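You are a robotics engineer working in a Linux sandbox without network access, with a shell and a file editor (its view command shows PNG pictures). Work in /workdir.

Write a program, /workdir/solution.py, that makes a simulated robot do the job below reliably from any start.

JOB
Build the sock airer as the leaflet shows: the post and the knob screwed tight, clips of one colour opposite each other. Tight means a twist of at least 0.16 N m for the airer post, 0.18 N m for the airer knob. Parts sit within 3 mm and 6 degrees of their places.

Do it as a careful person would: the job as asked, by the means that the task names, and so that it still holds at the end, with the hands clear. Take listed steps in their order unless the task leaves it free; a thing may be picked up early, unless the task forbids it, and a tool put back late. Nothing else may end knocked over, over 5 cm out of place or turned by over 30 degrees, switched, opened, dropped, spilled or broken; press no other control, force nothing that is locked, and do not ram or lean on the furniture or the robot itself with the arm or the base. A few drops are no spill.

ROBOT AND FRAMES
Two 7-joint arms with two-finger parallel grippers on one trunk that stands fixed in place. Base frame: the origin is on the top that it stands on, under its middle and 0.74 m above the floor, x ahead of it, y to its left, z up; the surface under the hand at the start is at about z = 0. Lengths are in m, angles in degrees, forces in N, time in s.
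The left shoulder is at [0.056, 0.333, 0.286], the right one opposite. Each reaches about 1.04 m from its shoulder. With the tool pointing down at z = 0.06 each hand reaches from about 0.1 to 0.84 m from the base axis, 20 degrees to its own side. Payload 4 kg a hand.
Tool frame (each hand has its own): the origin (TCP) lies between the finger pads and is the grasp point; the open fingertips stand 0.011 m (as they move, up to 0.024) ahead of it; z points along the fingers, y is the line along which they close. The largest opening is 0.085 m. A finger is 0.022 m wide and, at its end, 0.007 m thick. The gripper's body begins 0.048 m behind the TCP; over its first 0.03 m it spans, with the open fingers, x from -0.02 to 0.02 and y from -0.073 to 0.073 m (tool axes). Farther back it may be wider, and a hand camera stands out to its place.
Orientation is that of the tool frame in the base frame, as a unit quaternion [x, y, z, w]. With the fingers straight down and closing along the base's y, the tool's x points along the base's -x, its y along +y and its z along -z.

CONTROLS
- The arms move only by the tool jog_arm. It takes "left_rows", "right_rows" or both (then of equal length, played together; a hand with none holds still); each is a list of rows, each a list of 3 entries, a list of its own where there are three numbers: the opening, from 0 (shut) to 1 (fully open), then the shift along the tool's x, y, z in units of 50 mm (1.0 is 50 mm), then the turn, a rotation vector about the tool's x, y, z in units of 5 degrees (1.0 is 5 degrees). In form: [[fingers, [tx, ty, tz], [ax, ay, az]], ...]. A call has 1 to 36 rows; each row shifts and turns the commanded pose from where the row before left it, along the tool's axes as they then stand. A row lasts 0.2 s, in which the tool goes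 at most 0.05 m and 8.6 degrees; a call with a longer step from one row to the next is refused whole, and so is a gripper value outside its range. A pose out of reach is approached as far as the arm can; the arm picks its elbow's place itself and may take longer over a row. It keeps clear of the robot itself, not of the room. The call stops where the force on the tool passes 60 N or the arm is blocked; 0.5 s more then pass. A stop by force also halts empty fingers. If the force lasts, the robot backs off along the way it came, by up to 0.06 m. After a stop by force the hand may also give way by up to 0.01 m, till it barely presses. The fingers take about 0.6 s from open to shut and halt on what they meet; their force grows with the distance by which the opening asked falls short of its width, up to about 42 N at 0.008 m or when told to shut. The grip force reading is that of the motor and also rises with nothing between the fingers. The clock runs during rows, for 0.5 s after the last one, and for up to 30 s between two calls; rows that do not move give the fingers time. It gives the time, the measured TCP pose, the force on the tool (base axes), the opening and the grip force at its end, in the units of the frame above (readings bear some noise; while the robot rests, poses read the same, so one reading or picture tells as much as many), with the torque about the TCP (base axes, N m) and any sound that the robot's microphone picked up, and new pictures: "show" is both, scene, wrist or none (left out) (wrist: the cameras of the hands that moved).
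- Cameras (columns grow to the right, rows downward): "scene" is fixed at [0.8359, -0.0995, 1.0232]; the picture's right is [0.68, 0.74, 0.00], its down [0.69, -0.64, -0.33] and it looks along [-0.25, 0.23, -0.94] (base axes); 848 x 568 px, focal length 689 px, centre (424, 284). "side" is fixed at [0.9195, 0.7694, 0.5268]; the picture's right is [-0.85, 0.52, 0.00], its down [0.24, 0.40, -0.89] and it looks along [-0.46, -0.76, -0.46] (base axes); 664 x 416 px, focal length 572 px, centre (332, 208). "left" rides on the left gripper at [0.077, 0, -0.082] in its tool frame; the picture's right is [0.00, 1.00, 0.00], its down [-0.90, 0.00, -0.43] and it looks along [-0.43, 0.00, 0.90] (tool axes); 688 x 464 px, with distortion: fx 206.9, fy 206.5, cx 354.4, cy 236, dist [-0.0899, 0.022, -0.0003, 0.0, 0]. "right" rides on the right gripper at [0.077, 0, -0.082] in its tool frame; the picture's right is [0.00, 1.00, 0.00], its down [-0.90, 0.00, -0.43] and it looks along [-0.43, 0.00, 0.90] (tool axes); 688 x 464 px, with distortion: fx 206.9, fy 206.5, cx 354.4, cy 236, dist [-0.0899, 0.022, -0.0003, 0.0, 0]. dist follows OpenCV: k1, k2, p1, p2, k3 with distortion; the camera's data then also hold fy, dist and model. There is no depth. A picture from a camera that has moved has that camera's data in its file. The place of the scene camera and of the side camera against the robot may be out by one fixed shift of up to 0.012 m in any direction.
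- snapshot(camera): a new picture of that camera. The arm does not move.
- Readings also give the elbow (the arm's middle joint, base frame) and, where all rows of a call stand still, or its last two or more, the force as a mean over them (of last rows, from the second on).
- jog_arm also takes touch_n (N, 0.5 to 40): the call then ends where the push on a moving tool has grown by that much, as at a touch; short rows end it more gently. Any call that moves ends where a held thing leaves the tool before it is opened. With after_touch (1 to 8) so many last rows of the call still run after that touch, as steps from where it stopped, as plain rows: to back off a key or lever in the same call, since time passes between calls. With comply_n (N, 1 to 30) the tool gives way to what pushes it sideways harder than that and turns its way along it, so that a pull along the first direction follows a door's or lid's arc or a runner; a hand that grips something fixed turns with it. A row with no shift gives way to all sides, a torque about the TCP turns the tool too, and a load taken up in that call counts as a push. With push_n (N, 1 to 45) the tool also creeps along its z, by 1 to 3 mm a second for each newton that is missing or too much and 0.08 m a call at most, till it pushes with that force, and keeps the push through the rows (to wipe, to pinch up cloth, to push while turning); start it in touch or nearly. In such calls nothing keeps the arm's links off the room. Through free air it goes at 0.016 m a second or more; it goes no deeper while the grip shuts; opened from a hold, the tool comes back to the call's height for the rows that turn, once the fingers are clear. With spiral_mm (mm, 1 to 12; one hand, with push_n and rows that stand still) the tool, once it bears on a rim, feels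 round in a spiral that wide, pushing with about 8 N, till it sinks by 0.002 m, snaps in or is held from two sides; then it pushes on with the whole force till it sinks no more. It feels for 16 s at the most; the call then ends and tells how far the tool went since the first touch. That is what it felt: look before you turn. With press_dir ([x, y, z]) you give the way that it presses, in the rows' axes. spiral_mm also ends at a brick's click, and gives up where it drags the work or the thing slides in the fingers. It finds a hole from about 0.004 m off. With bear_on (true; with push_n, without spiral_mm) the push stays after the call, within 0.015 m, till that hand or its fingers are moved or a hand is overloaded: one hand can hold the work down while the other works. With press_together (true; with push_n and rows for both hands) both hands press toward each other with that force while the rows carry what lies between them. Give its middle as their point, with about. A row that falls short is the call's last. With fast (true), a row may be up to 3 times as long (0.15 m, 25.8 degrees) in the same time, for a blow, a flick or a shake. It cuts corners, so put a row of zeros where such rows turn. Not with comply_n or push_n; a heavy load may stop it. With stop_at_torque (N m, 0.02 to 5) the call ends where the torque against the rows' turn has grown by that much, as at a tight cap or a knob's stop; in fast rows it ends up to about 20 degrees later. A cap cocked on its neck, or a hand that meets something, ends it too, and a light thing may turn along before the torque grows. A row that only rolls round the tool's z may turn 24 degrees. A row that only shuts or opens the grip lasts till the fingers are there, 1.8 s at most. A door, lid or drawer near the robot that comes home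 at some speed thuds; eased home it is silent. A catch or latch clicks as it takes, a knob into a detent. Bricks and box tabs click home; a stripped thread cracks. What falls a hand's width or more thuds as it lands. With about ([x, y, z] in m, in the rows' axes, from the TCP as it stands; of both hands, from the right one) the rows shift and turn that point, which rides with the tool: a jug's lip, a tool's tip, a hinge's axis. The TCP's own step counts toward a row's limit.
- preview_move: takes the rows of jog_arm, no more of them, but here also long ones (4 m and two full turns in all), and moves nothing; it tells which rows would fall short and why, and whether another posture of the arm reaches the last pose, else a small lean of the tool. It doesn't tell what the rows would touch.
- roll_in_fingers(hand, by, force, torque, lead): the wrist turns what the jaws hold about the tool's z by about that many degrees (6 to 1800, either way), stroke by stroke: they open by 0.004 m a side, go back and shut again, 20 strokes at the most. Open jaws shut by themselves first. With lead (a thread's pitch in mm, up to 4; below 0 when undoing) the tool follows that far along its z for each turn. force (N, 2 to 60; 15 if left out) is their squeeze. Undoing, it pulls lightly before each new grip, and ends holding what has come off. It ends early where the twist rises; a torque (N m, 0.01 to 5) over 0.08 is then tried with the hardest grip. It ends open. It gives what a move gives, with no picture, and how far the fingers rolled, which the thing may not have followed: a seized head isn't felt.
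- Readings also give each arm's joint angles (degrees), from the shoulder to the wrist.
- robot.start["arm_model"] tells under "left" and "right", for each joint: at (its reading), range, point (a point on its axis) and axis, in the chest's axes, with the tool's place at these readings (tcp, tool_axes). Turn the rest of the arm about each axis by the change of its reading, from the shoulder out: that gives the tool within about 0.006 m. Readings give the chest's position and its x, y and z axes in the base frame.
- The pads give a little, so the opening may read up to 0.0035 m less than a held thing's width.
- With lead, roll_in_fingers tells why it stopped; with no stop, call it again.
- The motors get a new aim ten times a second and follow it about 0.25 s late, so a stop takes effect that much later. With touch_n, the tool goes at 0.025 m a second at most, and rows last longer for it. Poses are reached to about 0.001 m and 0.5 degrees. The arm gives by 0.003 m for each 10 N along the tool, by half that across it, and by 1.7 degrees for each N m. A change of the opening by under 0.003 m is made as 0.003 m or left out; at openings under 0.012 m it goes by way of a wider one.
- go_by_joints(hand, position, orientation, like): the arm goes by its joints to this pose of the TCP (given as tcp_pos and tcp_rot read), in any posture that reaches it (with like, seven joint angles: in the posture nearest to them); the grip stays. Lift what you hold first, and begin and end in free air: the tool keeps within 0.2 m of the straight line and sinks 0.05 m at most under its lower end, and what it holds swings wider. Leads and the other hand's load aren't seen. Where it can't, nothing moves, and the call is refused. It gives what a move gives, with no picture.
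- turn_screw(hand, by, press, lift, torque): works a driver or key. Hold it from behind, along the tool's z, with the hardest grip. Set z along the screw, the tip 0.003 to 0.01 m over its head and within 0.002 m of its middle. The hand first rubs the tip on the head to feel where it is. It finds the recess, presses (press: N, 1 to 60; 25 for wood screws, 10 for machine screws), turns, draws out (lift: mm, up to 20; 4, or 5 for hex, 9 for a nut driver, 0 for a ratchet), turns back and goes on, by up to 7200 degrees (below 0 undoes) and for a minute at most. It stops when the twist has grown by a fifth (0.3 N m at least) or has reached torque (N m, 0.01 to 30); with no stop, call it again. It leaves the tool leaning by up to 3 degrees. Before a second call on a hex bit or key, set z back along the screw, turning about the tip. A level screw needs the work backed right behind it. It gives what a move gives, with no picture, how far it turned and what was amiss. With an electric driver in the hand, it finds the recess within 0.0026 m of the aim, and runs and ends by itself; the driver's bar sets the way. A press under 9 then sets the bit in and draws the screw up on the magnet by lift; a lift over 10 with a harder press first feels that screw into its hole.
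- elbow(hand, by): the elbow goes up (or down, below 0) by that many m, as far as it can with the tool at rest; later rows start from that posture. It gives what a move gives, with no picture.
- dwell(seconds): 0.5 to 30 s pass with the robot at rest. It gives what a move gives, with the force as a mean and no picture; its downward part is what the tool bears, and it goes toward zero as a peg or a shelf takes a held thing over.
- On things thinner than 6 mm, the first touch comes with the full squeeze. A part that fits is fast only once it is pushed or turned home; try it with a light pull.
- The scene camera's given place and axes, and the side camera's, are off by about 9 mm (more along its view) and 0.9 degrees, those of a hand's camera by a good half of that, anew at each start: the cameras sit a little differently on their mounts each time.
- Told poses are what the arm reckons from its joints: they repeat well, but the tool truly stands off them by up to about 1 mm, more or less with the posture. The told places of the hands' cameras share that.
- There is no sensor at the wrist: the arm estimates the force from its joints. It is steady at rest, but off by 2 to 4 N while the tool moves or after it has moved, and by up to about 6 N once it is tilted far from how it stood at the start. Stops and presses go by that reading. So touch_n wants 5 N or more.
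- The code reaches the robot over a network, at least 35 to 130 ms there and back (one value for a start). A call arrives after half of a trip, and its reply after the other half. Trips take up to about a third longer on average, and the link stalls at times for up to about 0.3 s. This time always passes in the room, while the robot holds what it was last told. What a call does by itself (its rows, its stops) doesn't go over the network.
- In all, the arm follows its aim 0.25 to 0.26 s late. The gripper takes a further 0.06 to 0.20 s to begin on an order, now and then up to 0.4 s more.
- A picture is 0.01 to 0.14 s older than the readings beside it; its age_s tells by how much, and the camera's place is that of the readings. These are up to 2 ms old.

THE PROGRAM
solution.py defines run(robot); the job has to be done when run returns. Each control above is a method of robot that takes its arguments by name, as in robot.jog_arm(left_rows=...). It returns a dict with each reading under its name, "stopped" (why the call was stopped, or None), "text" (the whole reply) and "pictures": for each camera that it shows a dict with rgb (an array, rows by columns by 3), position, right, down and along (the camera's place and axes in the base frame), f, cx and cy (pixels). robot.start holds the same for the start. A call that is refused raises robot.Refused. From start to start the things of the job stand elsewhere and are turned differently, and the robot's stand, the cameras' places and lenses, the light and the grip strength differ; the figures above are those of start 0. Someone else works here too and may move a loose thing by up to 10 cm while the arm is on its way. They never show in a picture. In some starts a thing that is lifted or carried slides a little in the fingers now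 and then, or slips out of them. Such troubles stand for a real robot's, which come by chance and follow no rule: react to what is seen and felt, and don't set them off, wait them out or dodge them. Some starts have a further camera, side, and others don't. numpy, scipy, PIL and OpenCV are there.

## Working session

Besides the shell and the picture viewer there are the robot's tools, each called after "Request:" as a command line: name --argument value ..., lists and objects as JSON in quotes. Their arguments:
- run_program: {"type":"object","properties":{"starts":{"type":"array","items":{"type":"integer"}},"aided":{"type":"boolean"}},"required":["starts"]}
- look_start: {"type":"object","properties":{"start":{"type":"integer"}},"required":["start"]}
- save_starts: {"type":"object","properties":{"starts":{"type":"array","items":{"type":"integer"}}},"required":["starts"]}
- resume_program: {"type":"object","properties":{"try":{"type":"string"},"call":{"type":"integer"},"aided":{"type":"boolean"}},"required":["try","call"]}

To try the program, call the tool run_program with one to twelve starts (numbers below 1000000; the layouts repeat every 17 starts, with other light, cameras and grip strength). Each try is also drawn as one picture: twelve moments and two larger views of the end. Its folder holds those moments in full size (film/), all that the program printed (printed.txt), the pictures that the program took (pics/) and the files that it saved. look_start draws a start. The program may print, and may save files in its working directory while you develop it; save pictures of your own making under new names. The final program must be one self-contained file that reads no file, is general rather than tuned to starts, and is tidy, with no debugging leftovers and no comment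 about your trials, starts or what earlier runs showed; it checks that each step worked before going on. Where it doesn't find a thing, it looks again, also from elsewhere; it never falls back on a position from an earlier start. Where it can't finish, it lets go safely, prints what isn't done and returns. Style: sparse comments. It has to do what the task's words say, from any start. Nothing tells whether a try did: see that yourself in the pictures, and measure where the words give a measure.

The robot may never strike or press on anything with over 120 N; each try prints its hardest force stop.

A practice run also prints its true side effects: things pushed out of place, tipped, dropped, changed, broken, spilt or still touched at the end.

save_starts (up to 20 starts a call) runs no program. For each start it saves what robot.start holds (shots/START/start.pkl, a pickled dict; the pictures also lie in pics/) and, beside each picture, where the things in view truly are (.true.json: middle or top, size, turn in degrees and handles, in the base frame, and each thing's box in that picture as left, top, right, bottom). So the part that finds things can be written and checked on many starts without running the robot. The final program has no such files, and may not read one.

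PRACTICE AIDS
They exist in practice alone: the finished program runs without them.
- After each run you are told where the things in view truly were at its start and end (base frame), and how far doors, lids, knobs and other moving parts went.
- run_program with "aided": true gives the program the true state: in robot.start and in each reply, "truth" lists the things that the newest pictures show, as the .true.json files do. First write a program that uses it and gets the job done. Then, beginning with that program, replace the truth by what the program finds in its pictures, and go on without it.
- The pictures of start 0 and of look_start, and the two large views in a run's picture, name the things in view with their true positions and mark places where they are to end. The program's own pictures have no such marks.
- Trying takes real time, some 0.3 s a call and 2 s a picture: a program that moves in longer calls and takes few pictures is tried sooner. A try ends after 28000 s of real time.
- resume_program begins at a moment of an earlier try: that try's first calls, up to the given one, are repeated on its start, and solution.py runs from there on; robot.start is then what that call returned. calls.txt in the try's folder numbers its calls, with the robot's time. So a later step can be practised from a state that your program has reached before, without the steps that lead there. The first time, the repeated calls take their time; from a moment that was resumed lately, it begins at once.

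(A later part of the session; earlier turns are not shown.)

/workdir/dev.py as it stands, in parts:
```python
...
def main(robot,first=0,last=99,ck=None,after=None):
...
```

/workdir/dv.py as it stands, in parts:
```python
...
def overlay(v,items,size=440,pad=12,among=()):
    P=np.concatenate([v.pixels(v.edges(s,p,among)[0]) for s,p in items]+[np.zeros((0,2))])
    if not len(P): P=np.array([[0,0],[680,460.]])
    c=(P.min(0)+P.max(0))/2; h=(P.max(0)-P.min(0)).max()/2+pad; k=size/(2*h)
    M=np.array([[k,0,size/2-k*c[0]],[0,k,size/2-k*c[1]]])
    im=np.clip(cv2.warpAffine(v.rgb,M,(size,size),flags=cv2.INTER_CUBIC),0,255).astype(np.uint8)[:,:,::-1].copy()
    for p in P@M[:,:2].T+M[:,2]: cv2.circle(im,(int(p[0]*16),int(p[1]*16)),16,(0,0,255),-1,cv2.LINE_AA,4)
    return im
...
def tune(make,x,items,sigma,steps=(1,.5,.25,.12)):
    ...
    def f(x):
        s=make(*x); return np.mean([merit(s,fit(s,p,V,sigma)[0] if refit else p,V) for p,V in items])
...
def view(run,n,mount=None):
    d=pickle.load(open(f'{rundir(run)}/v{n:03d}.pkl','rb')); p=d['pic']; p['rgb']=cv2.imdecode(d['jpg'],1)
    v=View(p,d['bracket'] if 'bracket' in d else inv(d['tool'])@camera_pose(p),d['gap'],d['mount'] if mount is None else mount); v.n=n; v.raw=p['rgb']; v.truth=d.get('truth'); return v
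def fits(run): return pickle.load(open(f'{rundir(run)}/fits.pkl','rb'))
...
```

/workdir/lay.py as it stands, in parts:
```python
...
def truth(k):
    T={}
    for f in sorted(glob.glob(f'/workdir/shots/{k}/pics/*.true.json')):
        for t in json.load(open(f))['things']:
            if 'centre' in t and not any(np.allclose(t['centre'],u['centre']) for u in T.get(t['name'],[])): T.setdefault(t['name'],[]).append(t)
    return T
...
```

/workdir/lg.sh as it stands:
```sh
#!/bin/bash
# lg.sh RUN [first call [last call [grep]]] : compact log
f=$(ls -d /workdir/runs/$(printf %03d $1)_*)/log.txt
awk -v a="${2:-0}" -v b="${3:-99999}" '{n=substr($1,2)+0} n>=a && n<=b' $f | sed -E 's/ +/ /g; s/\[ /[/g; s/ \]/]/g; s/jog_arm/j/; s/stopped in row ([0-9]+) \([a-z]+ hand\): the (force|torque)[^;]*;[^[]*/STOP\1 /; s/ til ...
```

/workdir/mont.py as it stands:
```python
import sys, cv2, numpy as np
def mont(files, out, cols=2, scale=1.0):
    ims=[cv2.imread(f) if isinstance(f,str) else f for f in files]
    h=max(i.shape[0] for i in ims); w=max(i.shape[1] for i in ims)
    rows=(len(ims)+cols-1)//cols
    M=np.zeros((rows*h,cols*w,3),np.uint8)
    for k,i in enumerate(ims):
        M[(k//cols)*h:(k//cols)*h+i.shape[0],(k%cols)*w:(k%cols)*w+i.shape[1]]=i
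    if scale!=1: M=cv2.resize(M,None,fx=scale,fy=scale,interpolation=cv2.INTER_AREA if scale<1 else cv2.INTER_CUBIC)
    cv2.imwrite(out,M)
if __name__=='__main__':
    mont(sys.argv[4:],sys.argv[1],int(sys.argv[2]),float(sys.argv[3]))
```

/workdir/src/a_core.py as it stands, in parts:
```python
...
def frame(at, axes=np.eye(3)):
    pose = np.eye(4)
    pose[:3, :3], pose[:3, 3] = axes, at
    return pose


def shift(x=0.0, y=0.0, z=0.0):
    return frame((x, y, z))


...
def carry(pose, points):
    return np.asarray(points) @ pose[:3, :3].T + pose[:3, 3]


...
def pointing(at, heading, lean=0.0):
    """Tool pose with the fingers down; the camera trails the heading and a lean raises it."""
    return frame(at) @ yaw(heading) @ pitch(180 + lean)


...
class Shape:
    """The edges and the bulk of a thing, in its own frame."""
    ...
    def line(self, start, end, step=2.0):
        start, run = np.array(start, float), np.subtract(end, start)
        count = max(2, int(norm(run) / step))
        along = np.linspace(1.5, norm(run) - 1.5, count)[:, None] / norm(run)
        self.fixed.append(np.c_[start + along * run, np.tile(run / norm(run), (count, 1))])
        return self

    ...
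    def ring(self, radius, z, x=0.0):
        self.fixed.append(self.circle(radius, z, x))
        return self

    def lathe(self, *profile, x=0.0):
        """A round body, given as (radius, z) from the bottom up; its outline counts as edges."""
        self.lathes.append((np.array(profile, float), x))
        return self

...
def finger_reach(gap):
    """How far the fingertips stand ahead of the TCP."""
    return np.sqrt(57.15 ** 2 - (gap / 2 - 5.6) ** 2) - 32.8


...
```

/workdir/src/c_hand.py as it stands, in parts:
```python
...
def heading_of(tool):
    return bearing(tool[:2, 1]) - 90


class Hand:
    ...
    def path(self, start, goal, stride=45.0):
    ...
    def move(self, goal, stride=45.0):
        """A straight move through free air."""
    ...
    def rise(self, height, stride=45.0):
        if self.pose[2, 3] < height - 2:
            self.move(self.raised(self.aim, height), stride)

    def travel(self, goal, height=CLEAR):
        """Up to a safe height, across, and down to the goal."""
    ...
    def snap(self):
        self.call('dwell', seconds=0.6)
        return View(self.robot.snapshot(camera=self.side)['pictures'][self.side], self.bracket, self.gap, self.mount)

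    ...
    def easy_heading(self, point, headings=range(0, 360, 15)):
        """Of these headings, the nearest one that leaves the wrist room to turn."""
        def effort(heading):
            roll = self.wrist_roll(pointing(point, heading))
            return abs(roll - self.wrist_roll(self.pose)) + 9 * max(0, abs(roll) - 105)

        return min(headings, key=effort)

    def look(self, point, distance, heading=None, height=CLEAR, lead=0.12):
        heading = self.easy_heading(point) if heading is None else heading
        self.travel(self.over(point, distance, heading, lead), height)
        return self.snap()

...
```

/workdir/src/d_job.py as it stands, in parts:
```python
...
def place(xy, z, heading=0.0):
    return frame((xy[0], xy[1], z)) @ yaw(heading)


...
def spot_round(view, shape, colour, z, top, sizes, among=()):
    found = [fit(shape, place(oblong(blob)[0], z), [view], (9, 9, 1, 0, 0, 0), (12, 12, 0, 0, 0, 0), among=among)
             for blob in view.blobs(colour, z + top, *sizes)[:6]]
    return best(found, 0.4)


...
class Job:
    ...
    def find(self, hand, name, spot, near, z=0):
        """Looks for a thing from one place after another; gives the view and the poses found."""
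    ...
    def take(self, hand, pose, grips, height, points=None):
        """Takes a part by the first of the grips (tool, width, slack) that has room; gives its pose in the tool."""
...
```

```bash
cd /workdir && ./lg.sh 25 0 999 'NOTE|FAIL|crack|sound' 330
```

```text
[340 t729 p1] NOTE loop -58.51 0.09
[346 t739 p1] NOTE open cmd -238.51 lag [-0.05 -0.05] T [0.03 0.03] gap 24.30 []
[349 t744 p1] NOTE shut cmd -238.51 lag [-0.15 -0.15] T [0.02 0.03] gap 4.00 []
[353 t748 p1] NOTE 0 cmd -241.51 lag [0.08 0.02] T [0.23 0.21] gap 4.00 [('foot', 154.0), ('hub', -73.0), ('post', -90.0), ('knob', 119.0)]
[356 t752 p1] NOTE 1 cmd -244.51 lag [0.35 0.25] T [0.13 0.11] gap 4.00 []
[359 t756 p1] NOTE 2 cmd -247.51 lag [0.36 0.2] T [0.12 0.1] gap 4.00 []
[363 t760 p1] NOTE 3 cmd -250.51 lag [0.46 0.46] T [0.22 0.21] gap 4.00 [('foot', 154.0), ('hub', -74.0), ('post', -91.0), ('knob', 110.0)]
[366 t764 p1] NOTE 4 cmd -253.51 lag [0.35 0.35] T [0.28 0.25] gap 4.00 []
[369 t768 p1] NOTE 5 cmd -256.51 lag [0.41 0.41] T [0.28 0.25] gap 4.00 []
[373 t773 p1] NOTE 6 cmd -259.51 lag [0.55 0.55] T [0.21 0.2] gap 4.00 [('foot', 153.0), ('hub', -80.0), ('post', -96.0), ('knob', 102.0)]
[376 t777 p1] NOTE 7 cmd -262.51 lag [0.7 0.7] T [0.21 0.18] gap 4.00 []
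[379 t781 p1] NOTE 8 cmd -265.51 lag [0.3 0.3] T [0.18 0.16] gap 4.00 []
[383 t785 p1] NOTE 9 cmd -268.51 lag [0.78 0.62] T [0.2 0.17] gap 4.00 [('foot', 153.0), ('hub', -84.0), ('post', -101.0), ('knob', 93.0)]
[386 t789 p1] NOTE 10 cmd 88.49 lag [0.62 0.62] T [0.19 0.16] gap 4.00 []
[389 t793 p1] NOTE 11 cmd 85.49 lag [0.79 0.79] T [0.21 0.17] gap 4.40 []
[393 t798 p1] NOTE 12 cmd 82.49 lag [0.71 0.71] T [0.25 0.22] gap 4.40 [('foot', 150.0), ('hub', -87.0), ('post', -103.0), ('knob', 84.0)]
[397 t802 p1] NOTE 0 cmd 85.49 lag [-0.11 -0.11] T [-0.19 -0.18] gap 4.00 [('foot', 151.0), ('hub', -86.0), ('post', -103.0), ('knob', 85.0)]
[400 t806 p1] NOTE 1 cmd 88.49 lag [-0.43 -0.43] T [-0.33 -0.3] gap 4.00 []
[403 t810 p1] NOTE 2 cmd -268.51 lag [-0.51 -0.51] T [-0.38 -0.36] gap 4.00 []
[407 t814 p1] NOTE 3 cmd -265.51 lag [-0.6 -0.51] T [-0.38 -0.36] gap 4.00 [('foot', 154.0), ('hub', -79.0), ('post', -95.0), ('knob', 93.0)]
[410 t818 p1] NOTE 4 cmd -262.51 lag [-0.68 -0.68] T [-0.33 -0.32] gap 4.00 []
[413 t822 p1] NOTE 5 cmd -259.51 lag [-0.26 -0.26] T [-0.34 -0.32] gap 4.00 []
[417 t826 p1] NOTE 6 cmd -256.51 lag [-0.41 -0.41] T [-0.25 -0.25] gap 4.00 [('foot', 154.0), ('hub', -70.0), ('post', -87.0), ('knob', 102.0)]
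[420 t831 p1] NOTE 7 cmd -253.51 lag [-0.48 -0.48] T [-0.28 -0.25] gap 4.00 []
[423 t835 p1] NOTE 8 cmd -250.51 lag [-0.36 -0.27] T [-0.23 -0.24] gap 4.00 []
[427 t839 p1] NOTE 9 cmd -247.51 lag [-0.31 -0.31] T [-0.21 -0.2] gap 4.00 [('foot', 155.0), ('hub', -61.0), ('post', -78.0), ('knob', 112.0)]
[430 t843 p1] NOTE 10 cmd -244.51 lag [-0.42 -0.42] T [-0.14 -0.13] gap 4.00 []
[433 t847 p1] NOTE 11 cmd -241.51 lag [0.02 0.02] T [-0.05 -0.05] gap 4.00 []
[436 t852 p1] NOTE released cmd -241.51 lag [0.02 0.02] T [0. 0.] gap 23.90 []
```

```bash
cd /workdir
cat > solution.py <<'E'
import sys; sys.path.insert(0,"/workdir"); import dev, numpy as np, cv2
def after(job,w):
    globals().update(dev.G); h=job.left; r=job.right; r.aim=r.pose; h.aim=h.pose; log=dev.log
    v,poses=job.find(h,'clip',lambda v:spot_round(v,CLIP,'blue',RACK-66,78,(300,1100)),ARM_TRAY,RACK)
    log('NOTE',[p[:3,3] for p in poses],[p[:3,3] for p in spot_round(v,CLIP,'orange',RACK-66,78,(300,1100))])
    pose=poses[0]; heading=h.easy_heading(pose[:3,3],(90,-90))
    pose=fit(CLIP,pose,[h.look(carry(pose,(0,0,78)),140,heading,130)],SLIDING,(4,4,0,0,0,0))[0]
    tool=pointing(carry(pose,(0,0,67+finger_reach(26))),heading)
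    held=job.take(h,pose,[(tool,26,10)],130)
    h.snap(); h.move(shift(z=60)@h.aim,10); h.snap(); h.rise(260); h.snap()
    h.travel(pointing((560,-40,300),-90),300); h.snap()
    at=carry(h.pose@held,(0,0,35))
    r.travel(pointing(at,-100,80)@shift(-30,0,-130),300); r.snap()
    for a in (45,45): h.move(h.aim@yaw(a)); r.snap()
def run(robot): dev.main(robot,99,99,ck='/workdir/runs/023_start0/ck_11.pkl',after=after)
E
```

```text
(no output)
```

Request:
resume_program --try "023_start0" --call 354

```text
start 0: the program ran to its end; ended at 798 s after 39 calls; force stops 0; side effects: sa peg3 is still touched; picture: runs/026_start0/film.png
truly, at the start (base frame, m): airer foot middle [0.487, 0.071, 0.021], turned 154.0 degrees; airer hub middle [0.474, -0.193, 0.014], turned -112.0 degrees; airer arm middle [0.599, 0.263, 0.07], turned 86.0 degrees; orange sock clip middle [0.607, 0.364, 0.047], turned 86.0 degrees; airer arm middle [0.543, 0.267, 0.07], turned 86.0 degrees; blue sock clip middle [0.495, 0.372, 0.047], turned 86.0 degrees; airer arm middle [0.487, 0.271, 0.07], turned 86.0 degrees; orange sock clip middle [0.551, 0.368, 0.047], turned 86.0 degrees; airer arm middle [0.432, 0.275, 0.07], turned 86.0 degrees; blue sock clip middle [0.439, 0.376, 0.047], turned 86.0 degrees; lock disc middle [0.584, -0.175, 0.009], turned 90.0 degrees; airer post middle [0.521, -0.313, 0.019], turned 11.0 degrees; airer knob middle [0.584, -0.275, 0.023], turned 90.0 degrees; airer arm tray middle [0.518, 0.31, 0.037], turned 86.0 degrees; airer post tray middle [0.524, -0.225, 0.009], turned 90.0 degrees; sock airer leaflet middle [0.223, -0.042, 0.133], turned 94.0 degrees
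truly, at the end (base frame, m): airer foot middle [0.486, 0.071, 0.021], turned 154.0 degrees; airer hub middle [0.485, 0.071, 0.128], turned -78.0 degrees; airer arm middle [0.498, 0.008, 0.134], turned -79.0 degrees; orange sock clip middle [0.607, 0.364, 0.047], turned 86.0 degrees; airer arm middle [0.421, 0.059, 0.134], turned -169.0 degrees; blue sock clip middle [0.495, 0.372, 0.047], turned 86.0 degrees; airer arm middle [0.472, 0.135, 0.134], turned 101.0 degrees; orange sock clip middle [0.551, 0.368, 0.047], turned 86.0 degrees; airer arm middle [0.549, 0.084, 0.134], turned 11.0 degrees; blue sock clip middle [0.559, -0.038, 0.247], turned -4.0 degrees; lock disc middle [0.485, 0.071, 0.153], turned 137.0 degrees; airer post middle [0.486, 0.071, 0.1], turned -95.0 degrees; airer knob middle [0.486, 0.071, 0.177], turned 103.0 degrees; airer post tray middle [0.524, -0.225, 0.009], turned 90.0 degrees; sock airer leaflet middle [0.223, -0.042, 0.133], turned 94.0 degrees; airer arm tray middle [0.519, 0.31, 0.037], turned 86.0 degrees

[370 t796 p8]     jog_arm l 7  [559.5 -39.7 299.3] F [1.5, -1.8, 1.3] Tz -0.18 w 26.00 q [ 36  48
```

```bash
cd /workdir && ./lg.sh 26 0 999 'NOTE|FAIL|crack|sound|fit|touch' 330; python3 - <<'E'
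from dv import *
import glob
N=len(glob.glob('runs/026_start0/v*.pkl')); ims=[]
for n in range(3,N+1):
    v=view(26,n); c=(354,240) if n<7 else (354,230)
    im=cv2.getRectSubPix(v.rgb,(110,150),tuple(map(float,c))); im=cv2.resize(im,None,fx=3,fy=3,interpolation=cv2.INTER_CUBIC)
    ims.append(np.clip(im,0,255).astype(np.uint8)[:,:,::-1].copy())
mont(ims,'view/a.png',4)
E
```

```text
[338 t744 p1] fit CLIP [1] 0.69 [441.51 374.21 7.86] hd 0.00 d [-3.24 -0.54 -0.14 0. 0. 0.]
[338 t744 p1] fit CLIP [1] 0.54 [496.87 371.51 7.77] hd 0.00 d [-1.88 0.51 -0.23 0. 0. 0.]
[338 t744 p1] fit CLIP [1] 0.54 [553.62 367.46 7.99] hd 0.00 d [0.12 0.21 -0.01 0. 0. 0.]
[338 t744 p1] fit CLIP [1] 0.77 [609.37 363.08 7.8] hd 0.00 d [2.62 -0.42 -0.2 0. 0. 0.]
[338 t744 p1] fit CLIP [1] 0.46 [486.6 92.84 8.01] hd 0.00 d [-3.9 -2.16 0.01 0. 0. 0.]
[338 t744 p1] NOTE [array([441.51, 374.21, 7.86]), array([496.87, 371.51, 7.77])] [array([609.37, 363.08, 7.8]), array([553.62, 367.46, 7.99]), array([486.6 , 92.84, 8.01])]
[342 t748 p2] fit CLIP [2] 0.59 [441.33 375.54 7.8] hd 0.00 d [-0.18 1.33 -0.06 0. 0. 0.]
[346 t754 p2] j l 7 {'touch_n': 7} [441.1 375.9 98.2] F [0.6, -1.8, 0.5] Tz 0.06 w 35.50 q [8 28 20 116 -15 38 -68] 
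```

View /workdir/view/a.png

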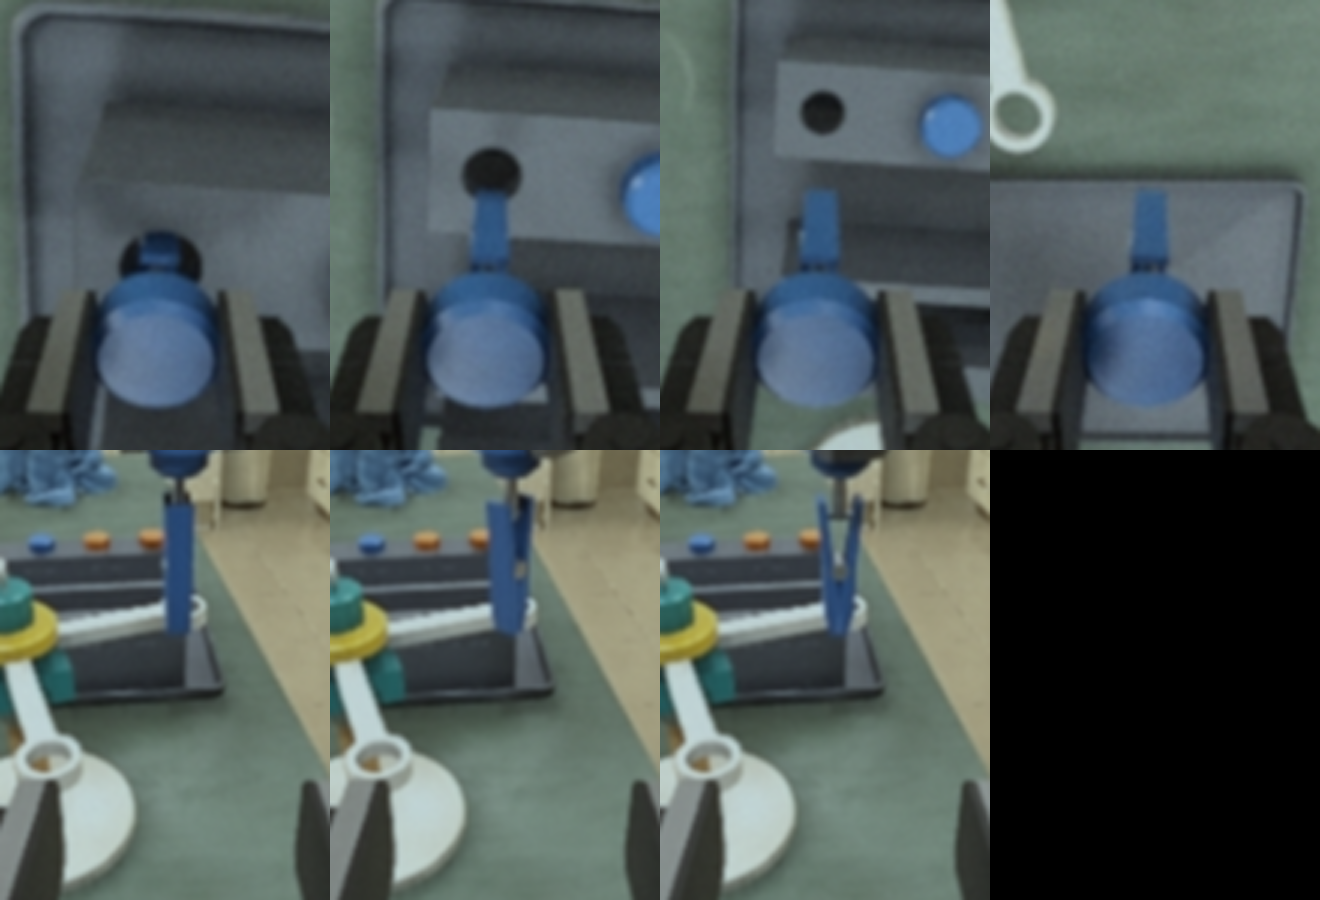

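```bash
cd /workdir
python3 - <<'E'
from dv import *
from lay import truth
print([ (round(truth(k)['airer arm tray'][0]['yaw']), {round(t['yaw']) for t in truth(k)['blue sock clip']+truth(k)['airer arm']}) for k in range(17)])
F=fits(26)
def cap(r,zl,rb,zh,rt): return Shape().lathe((rb,66),(r,zl),(r,zh),(rt,78)).ring(rt,78)
p=[f for f in F if 2 in f[1]][0][2]
v2,v3=view(26,2),view(26,3); held=inv(v3.tool)@p
items=[(p,[v2,v3])]+[(view(26,n).tool@held,[view(26,n)]) for n in (4,5,6)]
x,P=tune(cap,[13,67,12,76,11.5],items,(3,3,.3,0,0,0))
print([np.round((inv(i[1][0].tool)@q)[:3,3],2) for i,q in zip(items,P)], [fit(cap(*x),q,i[1],(3,3,.3,0,0,0))[1] for i,q in zip(items,P)])
F=fits(23); p=max([f for f in F if 2 in f[1] and f[0]=='KNOB'],key=lambda f:f[3])[2]
def knob(rb,r,zl,r2,zh,rt): return Shape().lathe((rb,0),(r,zl),(r2,zh),(rt,21)).ring(rt,21)
items=[(p,[view(23,2)])]+[([f for f in F if n in f[1] and f[0]=='KNOB'][0][2],[view(23,n)]) for n in (3,4,5)]+[(place((486,71),160.7),[view(23,6)])]
x,P=tune(knob,[14.3,14.8,1,14.9,18.7,13.1],items,(3,3,.3,0,0,0))
print([fit(knob(*x),q,i[1],(3,3,.3,0,0,0))[1] for i,q in zip(items,P)])
E
```

```text
Traceback (most recent call last):
  File "<stdin>", line 3, in <module>
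KeyError: 'airer arm tray'
```

```bash
cd /workdir && cat > /tmp/t.py <<'E'
import sys; sys.path.insert(0,'/workdir')
from dv import *
from lay import truth
print([ ({round(t['yaw']) for t in truth(k).get('blue sock clip',[])},{round(t['yaw']) for t in truth(k).get('airer arm',[])}) for k in range(17)])
F=fits(26)
def cap(r,zl,rb,zh,rt): return Shape().lathe((rb,66),(r,zl),(r,zh),(rt,78)).ring(rt,78)
p=[f for f in F if 2 in f[1]][0][2]
v2,v3=view(26,2),view(26,3); held=inv(v3.tool)@p
items=[(p,[v2,v3])]+[(view(26,n).tool@held,[view(26,n)]) for n in (4,5,6)]
x,P=tune(cap,[13,68,12,76,11.5],items,(3,3,.3,0,0,0),(.5,.25,.12))
print([np.round((inv(i[1][0].tool)@q)[:3,3],2) for i,q in zip(items,P)], [fit(cap(*x),q,i[1],(3,3,.3,0,0,0))[1] for i,q in zip(items,P)])
F=fits(23); p=max([f for f in F if 2 in f[1] and f[0]=='KNOB'],key=lambda f:f[3])[2]
def knob(rb,r,zl,r2,zh,rt): return Shape().lathe((rb,0),(r,zl),(r2,zh),(rt,21)).ring(rt,21)
items=[(p,[view(23,2)])]+[([f for f in F if n in f[1] and f[0]=='KNOB'][0][2],[view(23,n)]) for n in (3,4,5)]+[(place((486,71),160.7),[view(23,6)])]
x,P=tune(knob,[14.3,14.8,1.5,14.9,18.7,13.1],items,(3,3,.3,0,0,0),(.5,.25,.12))
print([fit(knob(*x),q,i[1],(3,3,.3,0,0,0))[1] for i,q in zip(items,P)])
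E
python3 /tmp/t.py
```

```text
[({86}, {86}), ({89}, {89}), ({91}, {91}), ({90}, {90}), ({92}, {92}), ({90}, {90}), ({87}, {87}), ({80}, {80}), ({80}, {80}), ({87}, {87}), ({96}, {96}), ({90}, {90}), ({90}, {90}), ({99}, {99}), ({96}, {96}), ({84}, {84}), ({87}, {87})]
0.5 [13.  69.5 12.  76.  11.5] 0.124
0.25 [12.75 69.5  11.75 76.   11.5 ] 0.135
0.12 [12.75 69.26 11.75 76.12 11.5 ] 0.137
[array([ 60.33,  -0.54, 136.02]), array([ -1.78,  -2.16, 114.72]), array([ -5.8 ,  -0.35, 114.75]), array([ -1.93,   0.04, 114.73])] [0.3842364532019704, 0.23232323232323232, 0.37623762376237624, 0.25742574257425743]
0.5 [14.3 15.3  2.  14.9 18.7 13.1] 0.388
0.25 [14.3  15.3   2.25 14.9  18.95 13.1 ] 0.397
0.12 [14.54 15.18  2.49 14.9  19.07 13.1 ] 0.404
[0.8188976377952756, 0.7304347826086957, 0.773109243697479, 0.7606837606837606, 0.7007874015748031]
```

```bash
cd /workdir && cat > /tmp/t.py <<'E'
import sys; sys.path.insert(0,'/workdir')
from dv import *
F=fits(26)
def cap(r,zl,rb,zh,rt): return Shape().lathe((rb,66),(r,zl),(r,zh),(rt,78)).ring(rt,78)
p=[f for f in F if 2 in f[1]][0][2]
v2,v3=view(26,2),view(26,3); held=inv(v3.tool)@shift(z=25)@p
items=[(p,[v2])]+[(view(26,n).tool@held,[view(26,n)]) for n in (3,4,5,6)]
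x,P=tune(cap,[13,68,12,76,11.5],items,(3,3,.3,0,0,0),(.5,.25,.12))
print([np.round((inv(i[1][0].tool)@q)[:3,3],2) for i,q in zip(items,P)], [fit(cap(*x),q,i[1],(3,3,.3,0,0,0))[1] for i,q in zip(items,P)])
def clip(a,b,w):
    s=cap(*x).box((-3,-5,0),(3,5,50))
    for k in (-1,1):
        s.line((a*k,-w,0),(a*k,w,0))
        for j in (-1,1): s.line((a*k,w*j,0),(b*k,w*j,45))
    return s
P=[frame(q[:3,3])@yaw(heading_of(i[1][0].tool)) for q,i in zip(P,items)]
it=[(q,i[1]) for q,i in zip(P[2:],items[2:])]
y,Q=tune(clip,[3,7,5],it,(.01,0,0,0,0,0),(.5,.25))
ims=[overlay(items[0][1][0],[(cap(*x),P[0])],330)]+[overlay(i[1][0],[(clip(*y),q)],330) for i,q in zip(it,Q)]
mont(ims,'view/a.png',4)
E
python3 /tmp/t.py
```

```text
0.5 [13.  69.5 12.5 74.5 11.5] 0.297
0.25 [13.   68.75 12.75 74.75 11.  ] 0.369
0.12 [13.   68.75 12.75 74.51 11.  ] 0.411
[array([ 59.96,  -0.64, 136.28]), array([-0.12, -0.65, 90.28]), array([ 0.16, -0.66, 89.86]), array([ 0.16, -0.7 , 89.99]), array([ 0.23, -0.78, 89.88])] [0.58, 0.898876404494382, 0.8202247191011236, 0.8089887640449438, 0.7865168539325843]
0.5 [2.5 6.  5. ] 0.352
0.25 [2.5  6.25 5.  ] 0.352
```

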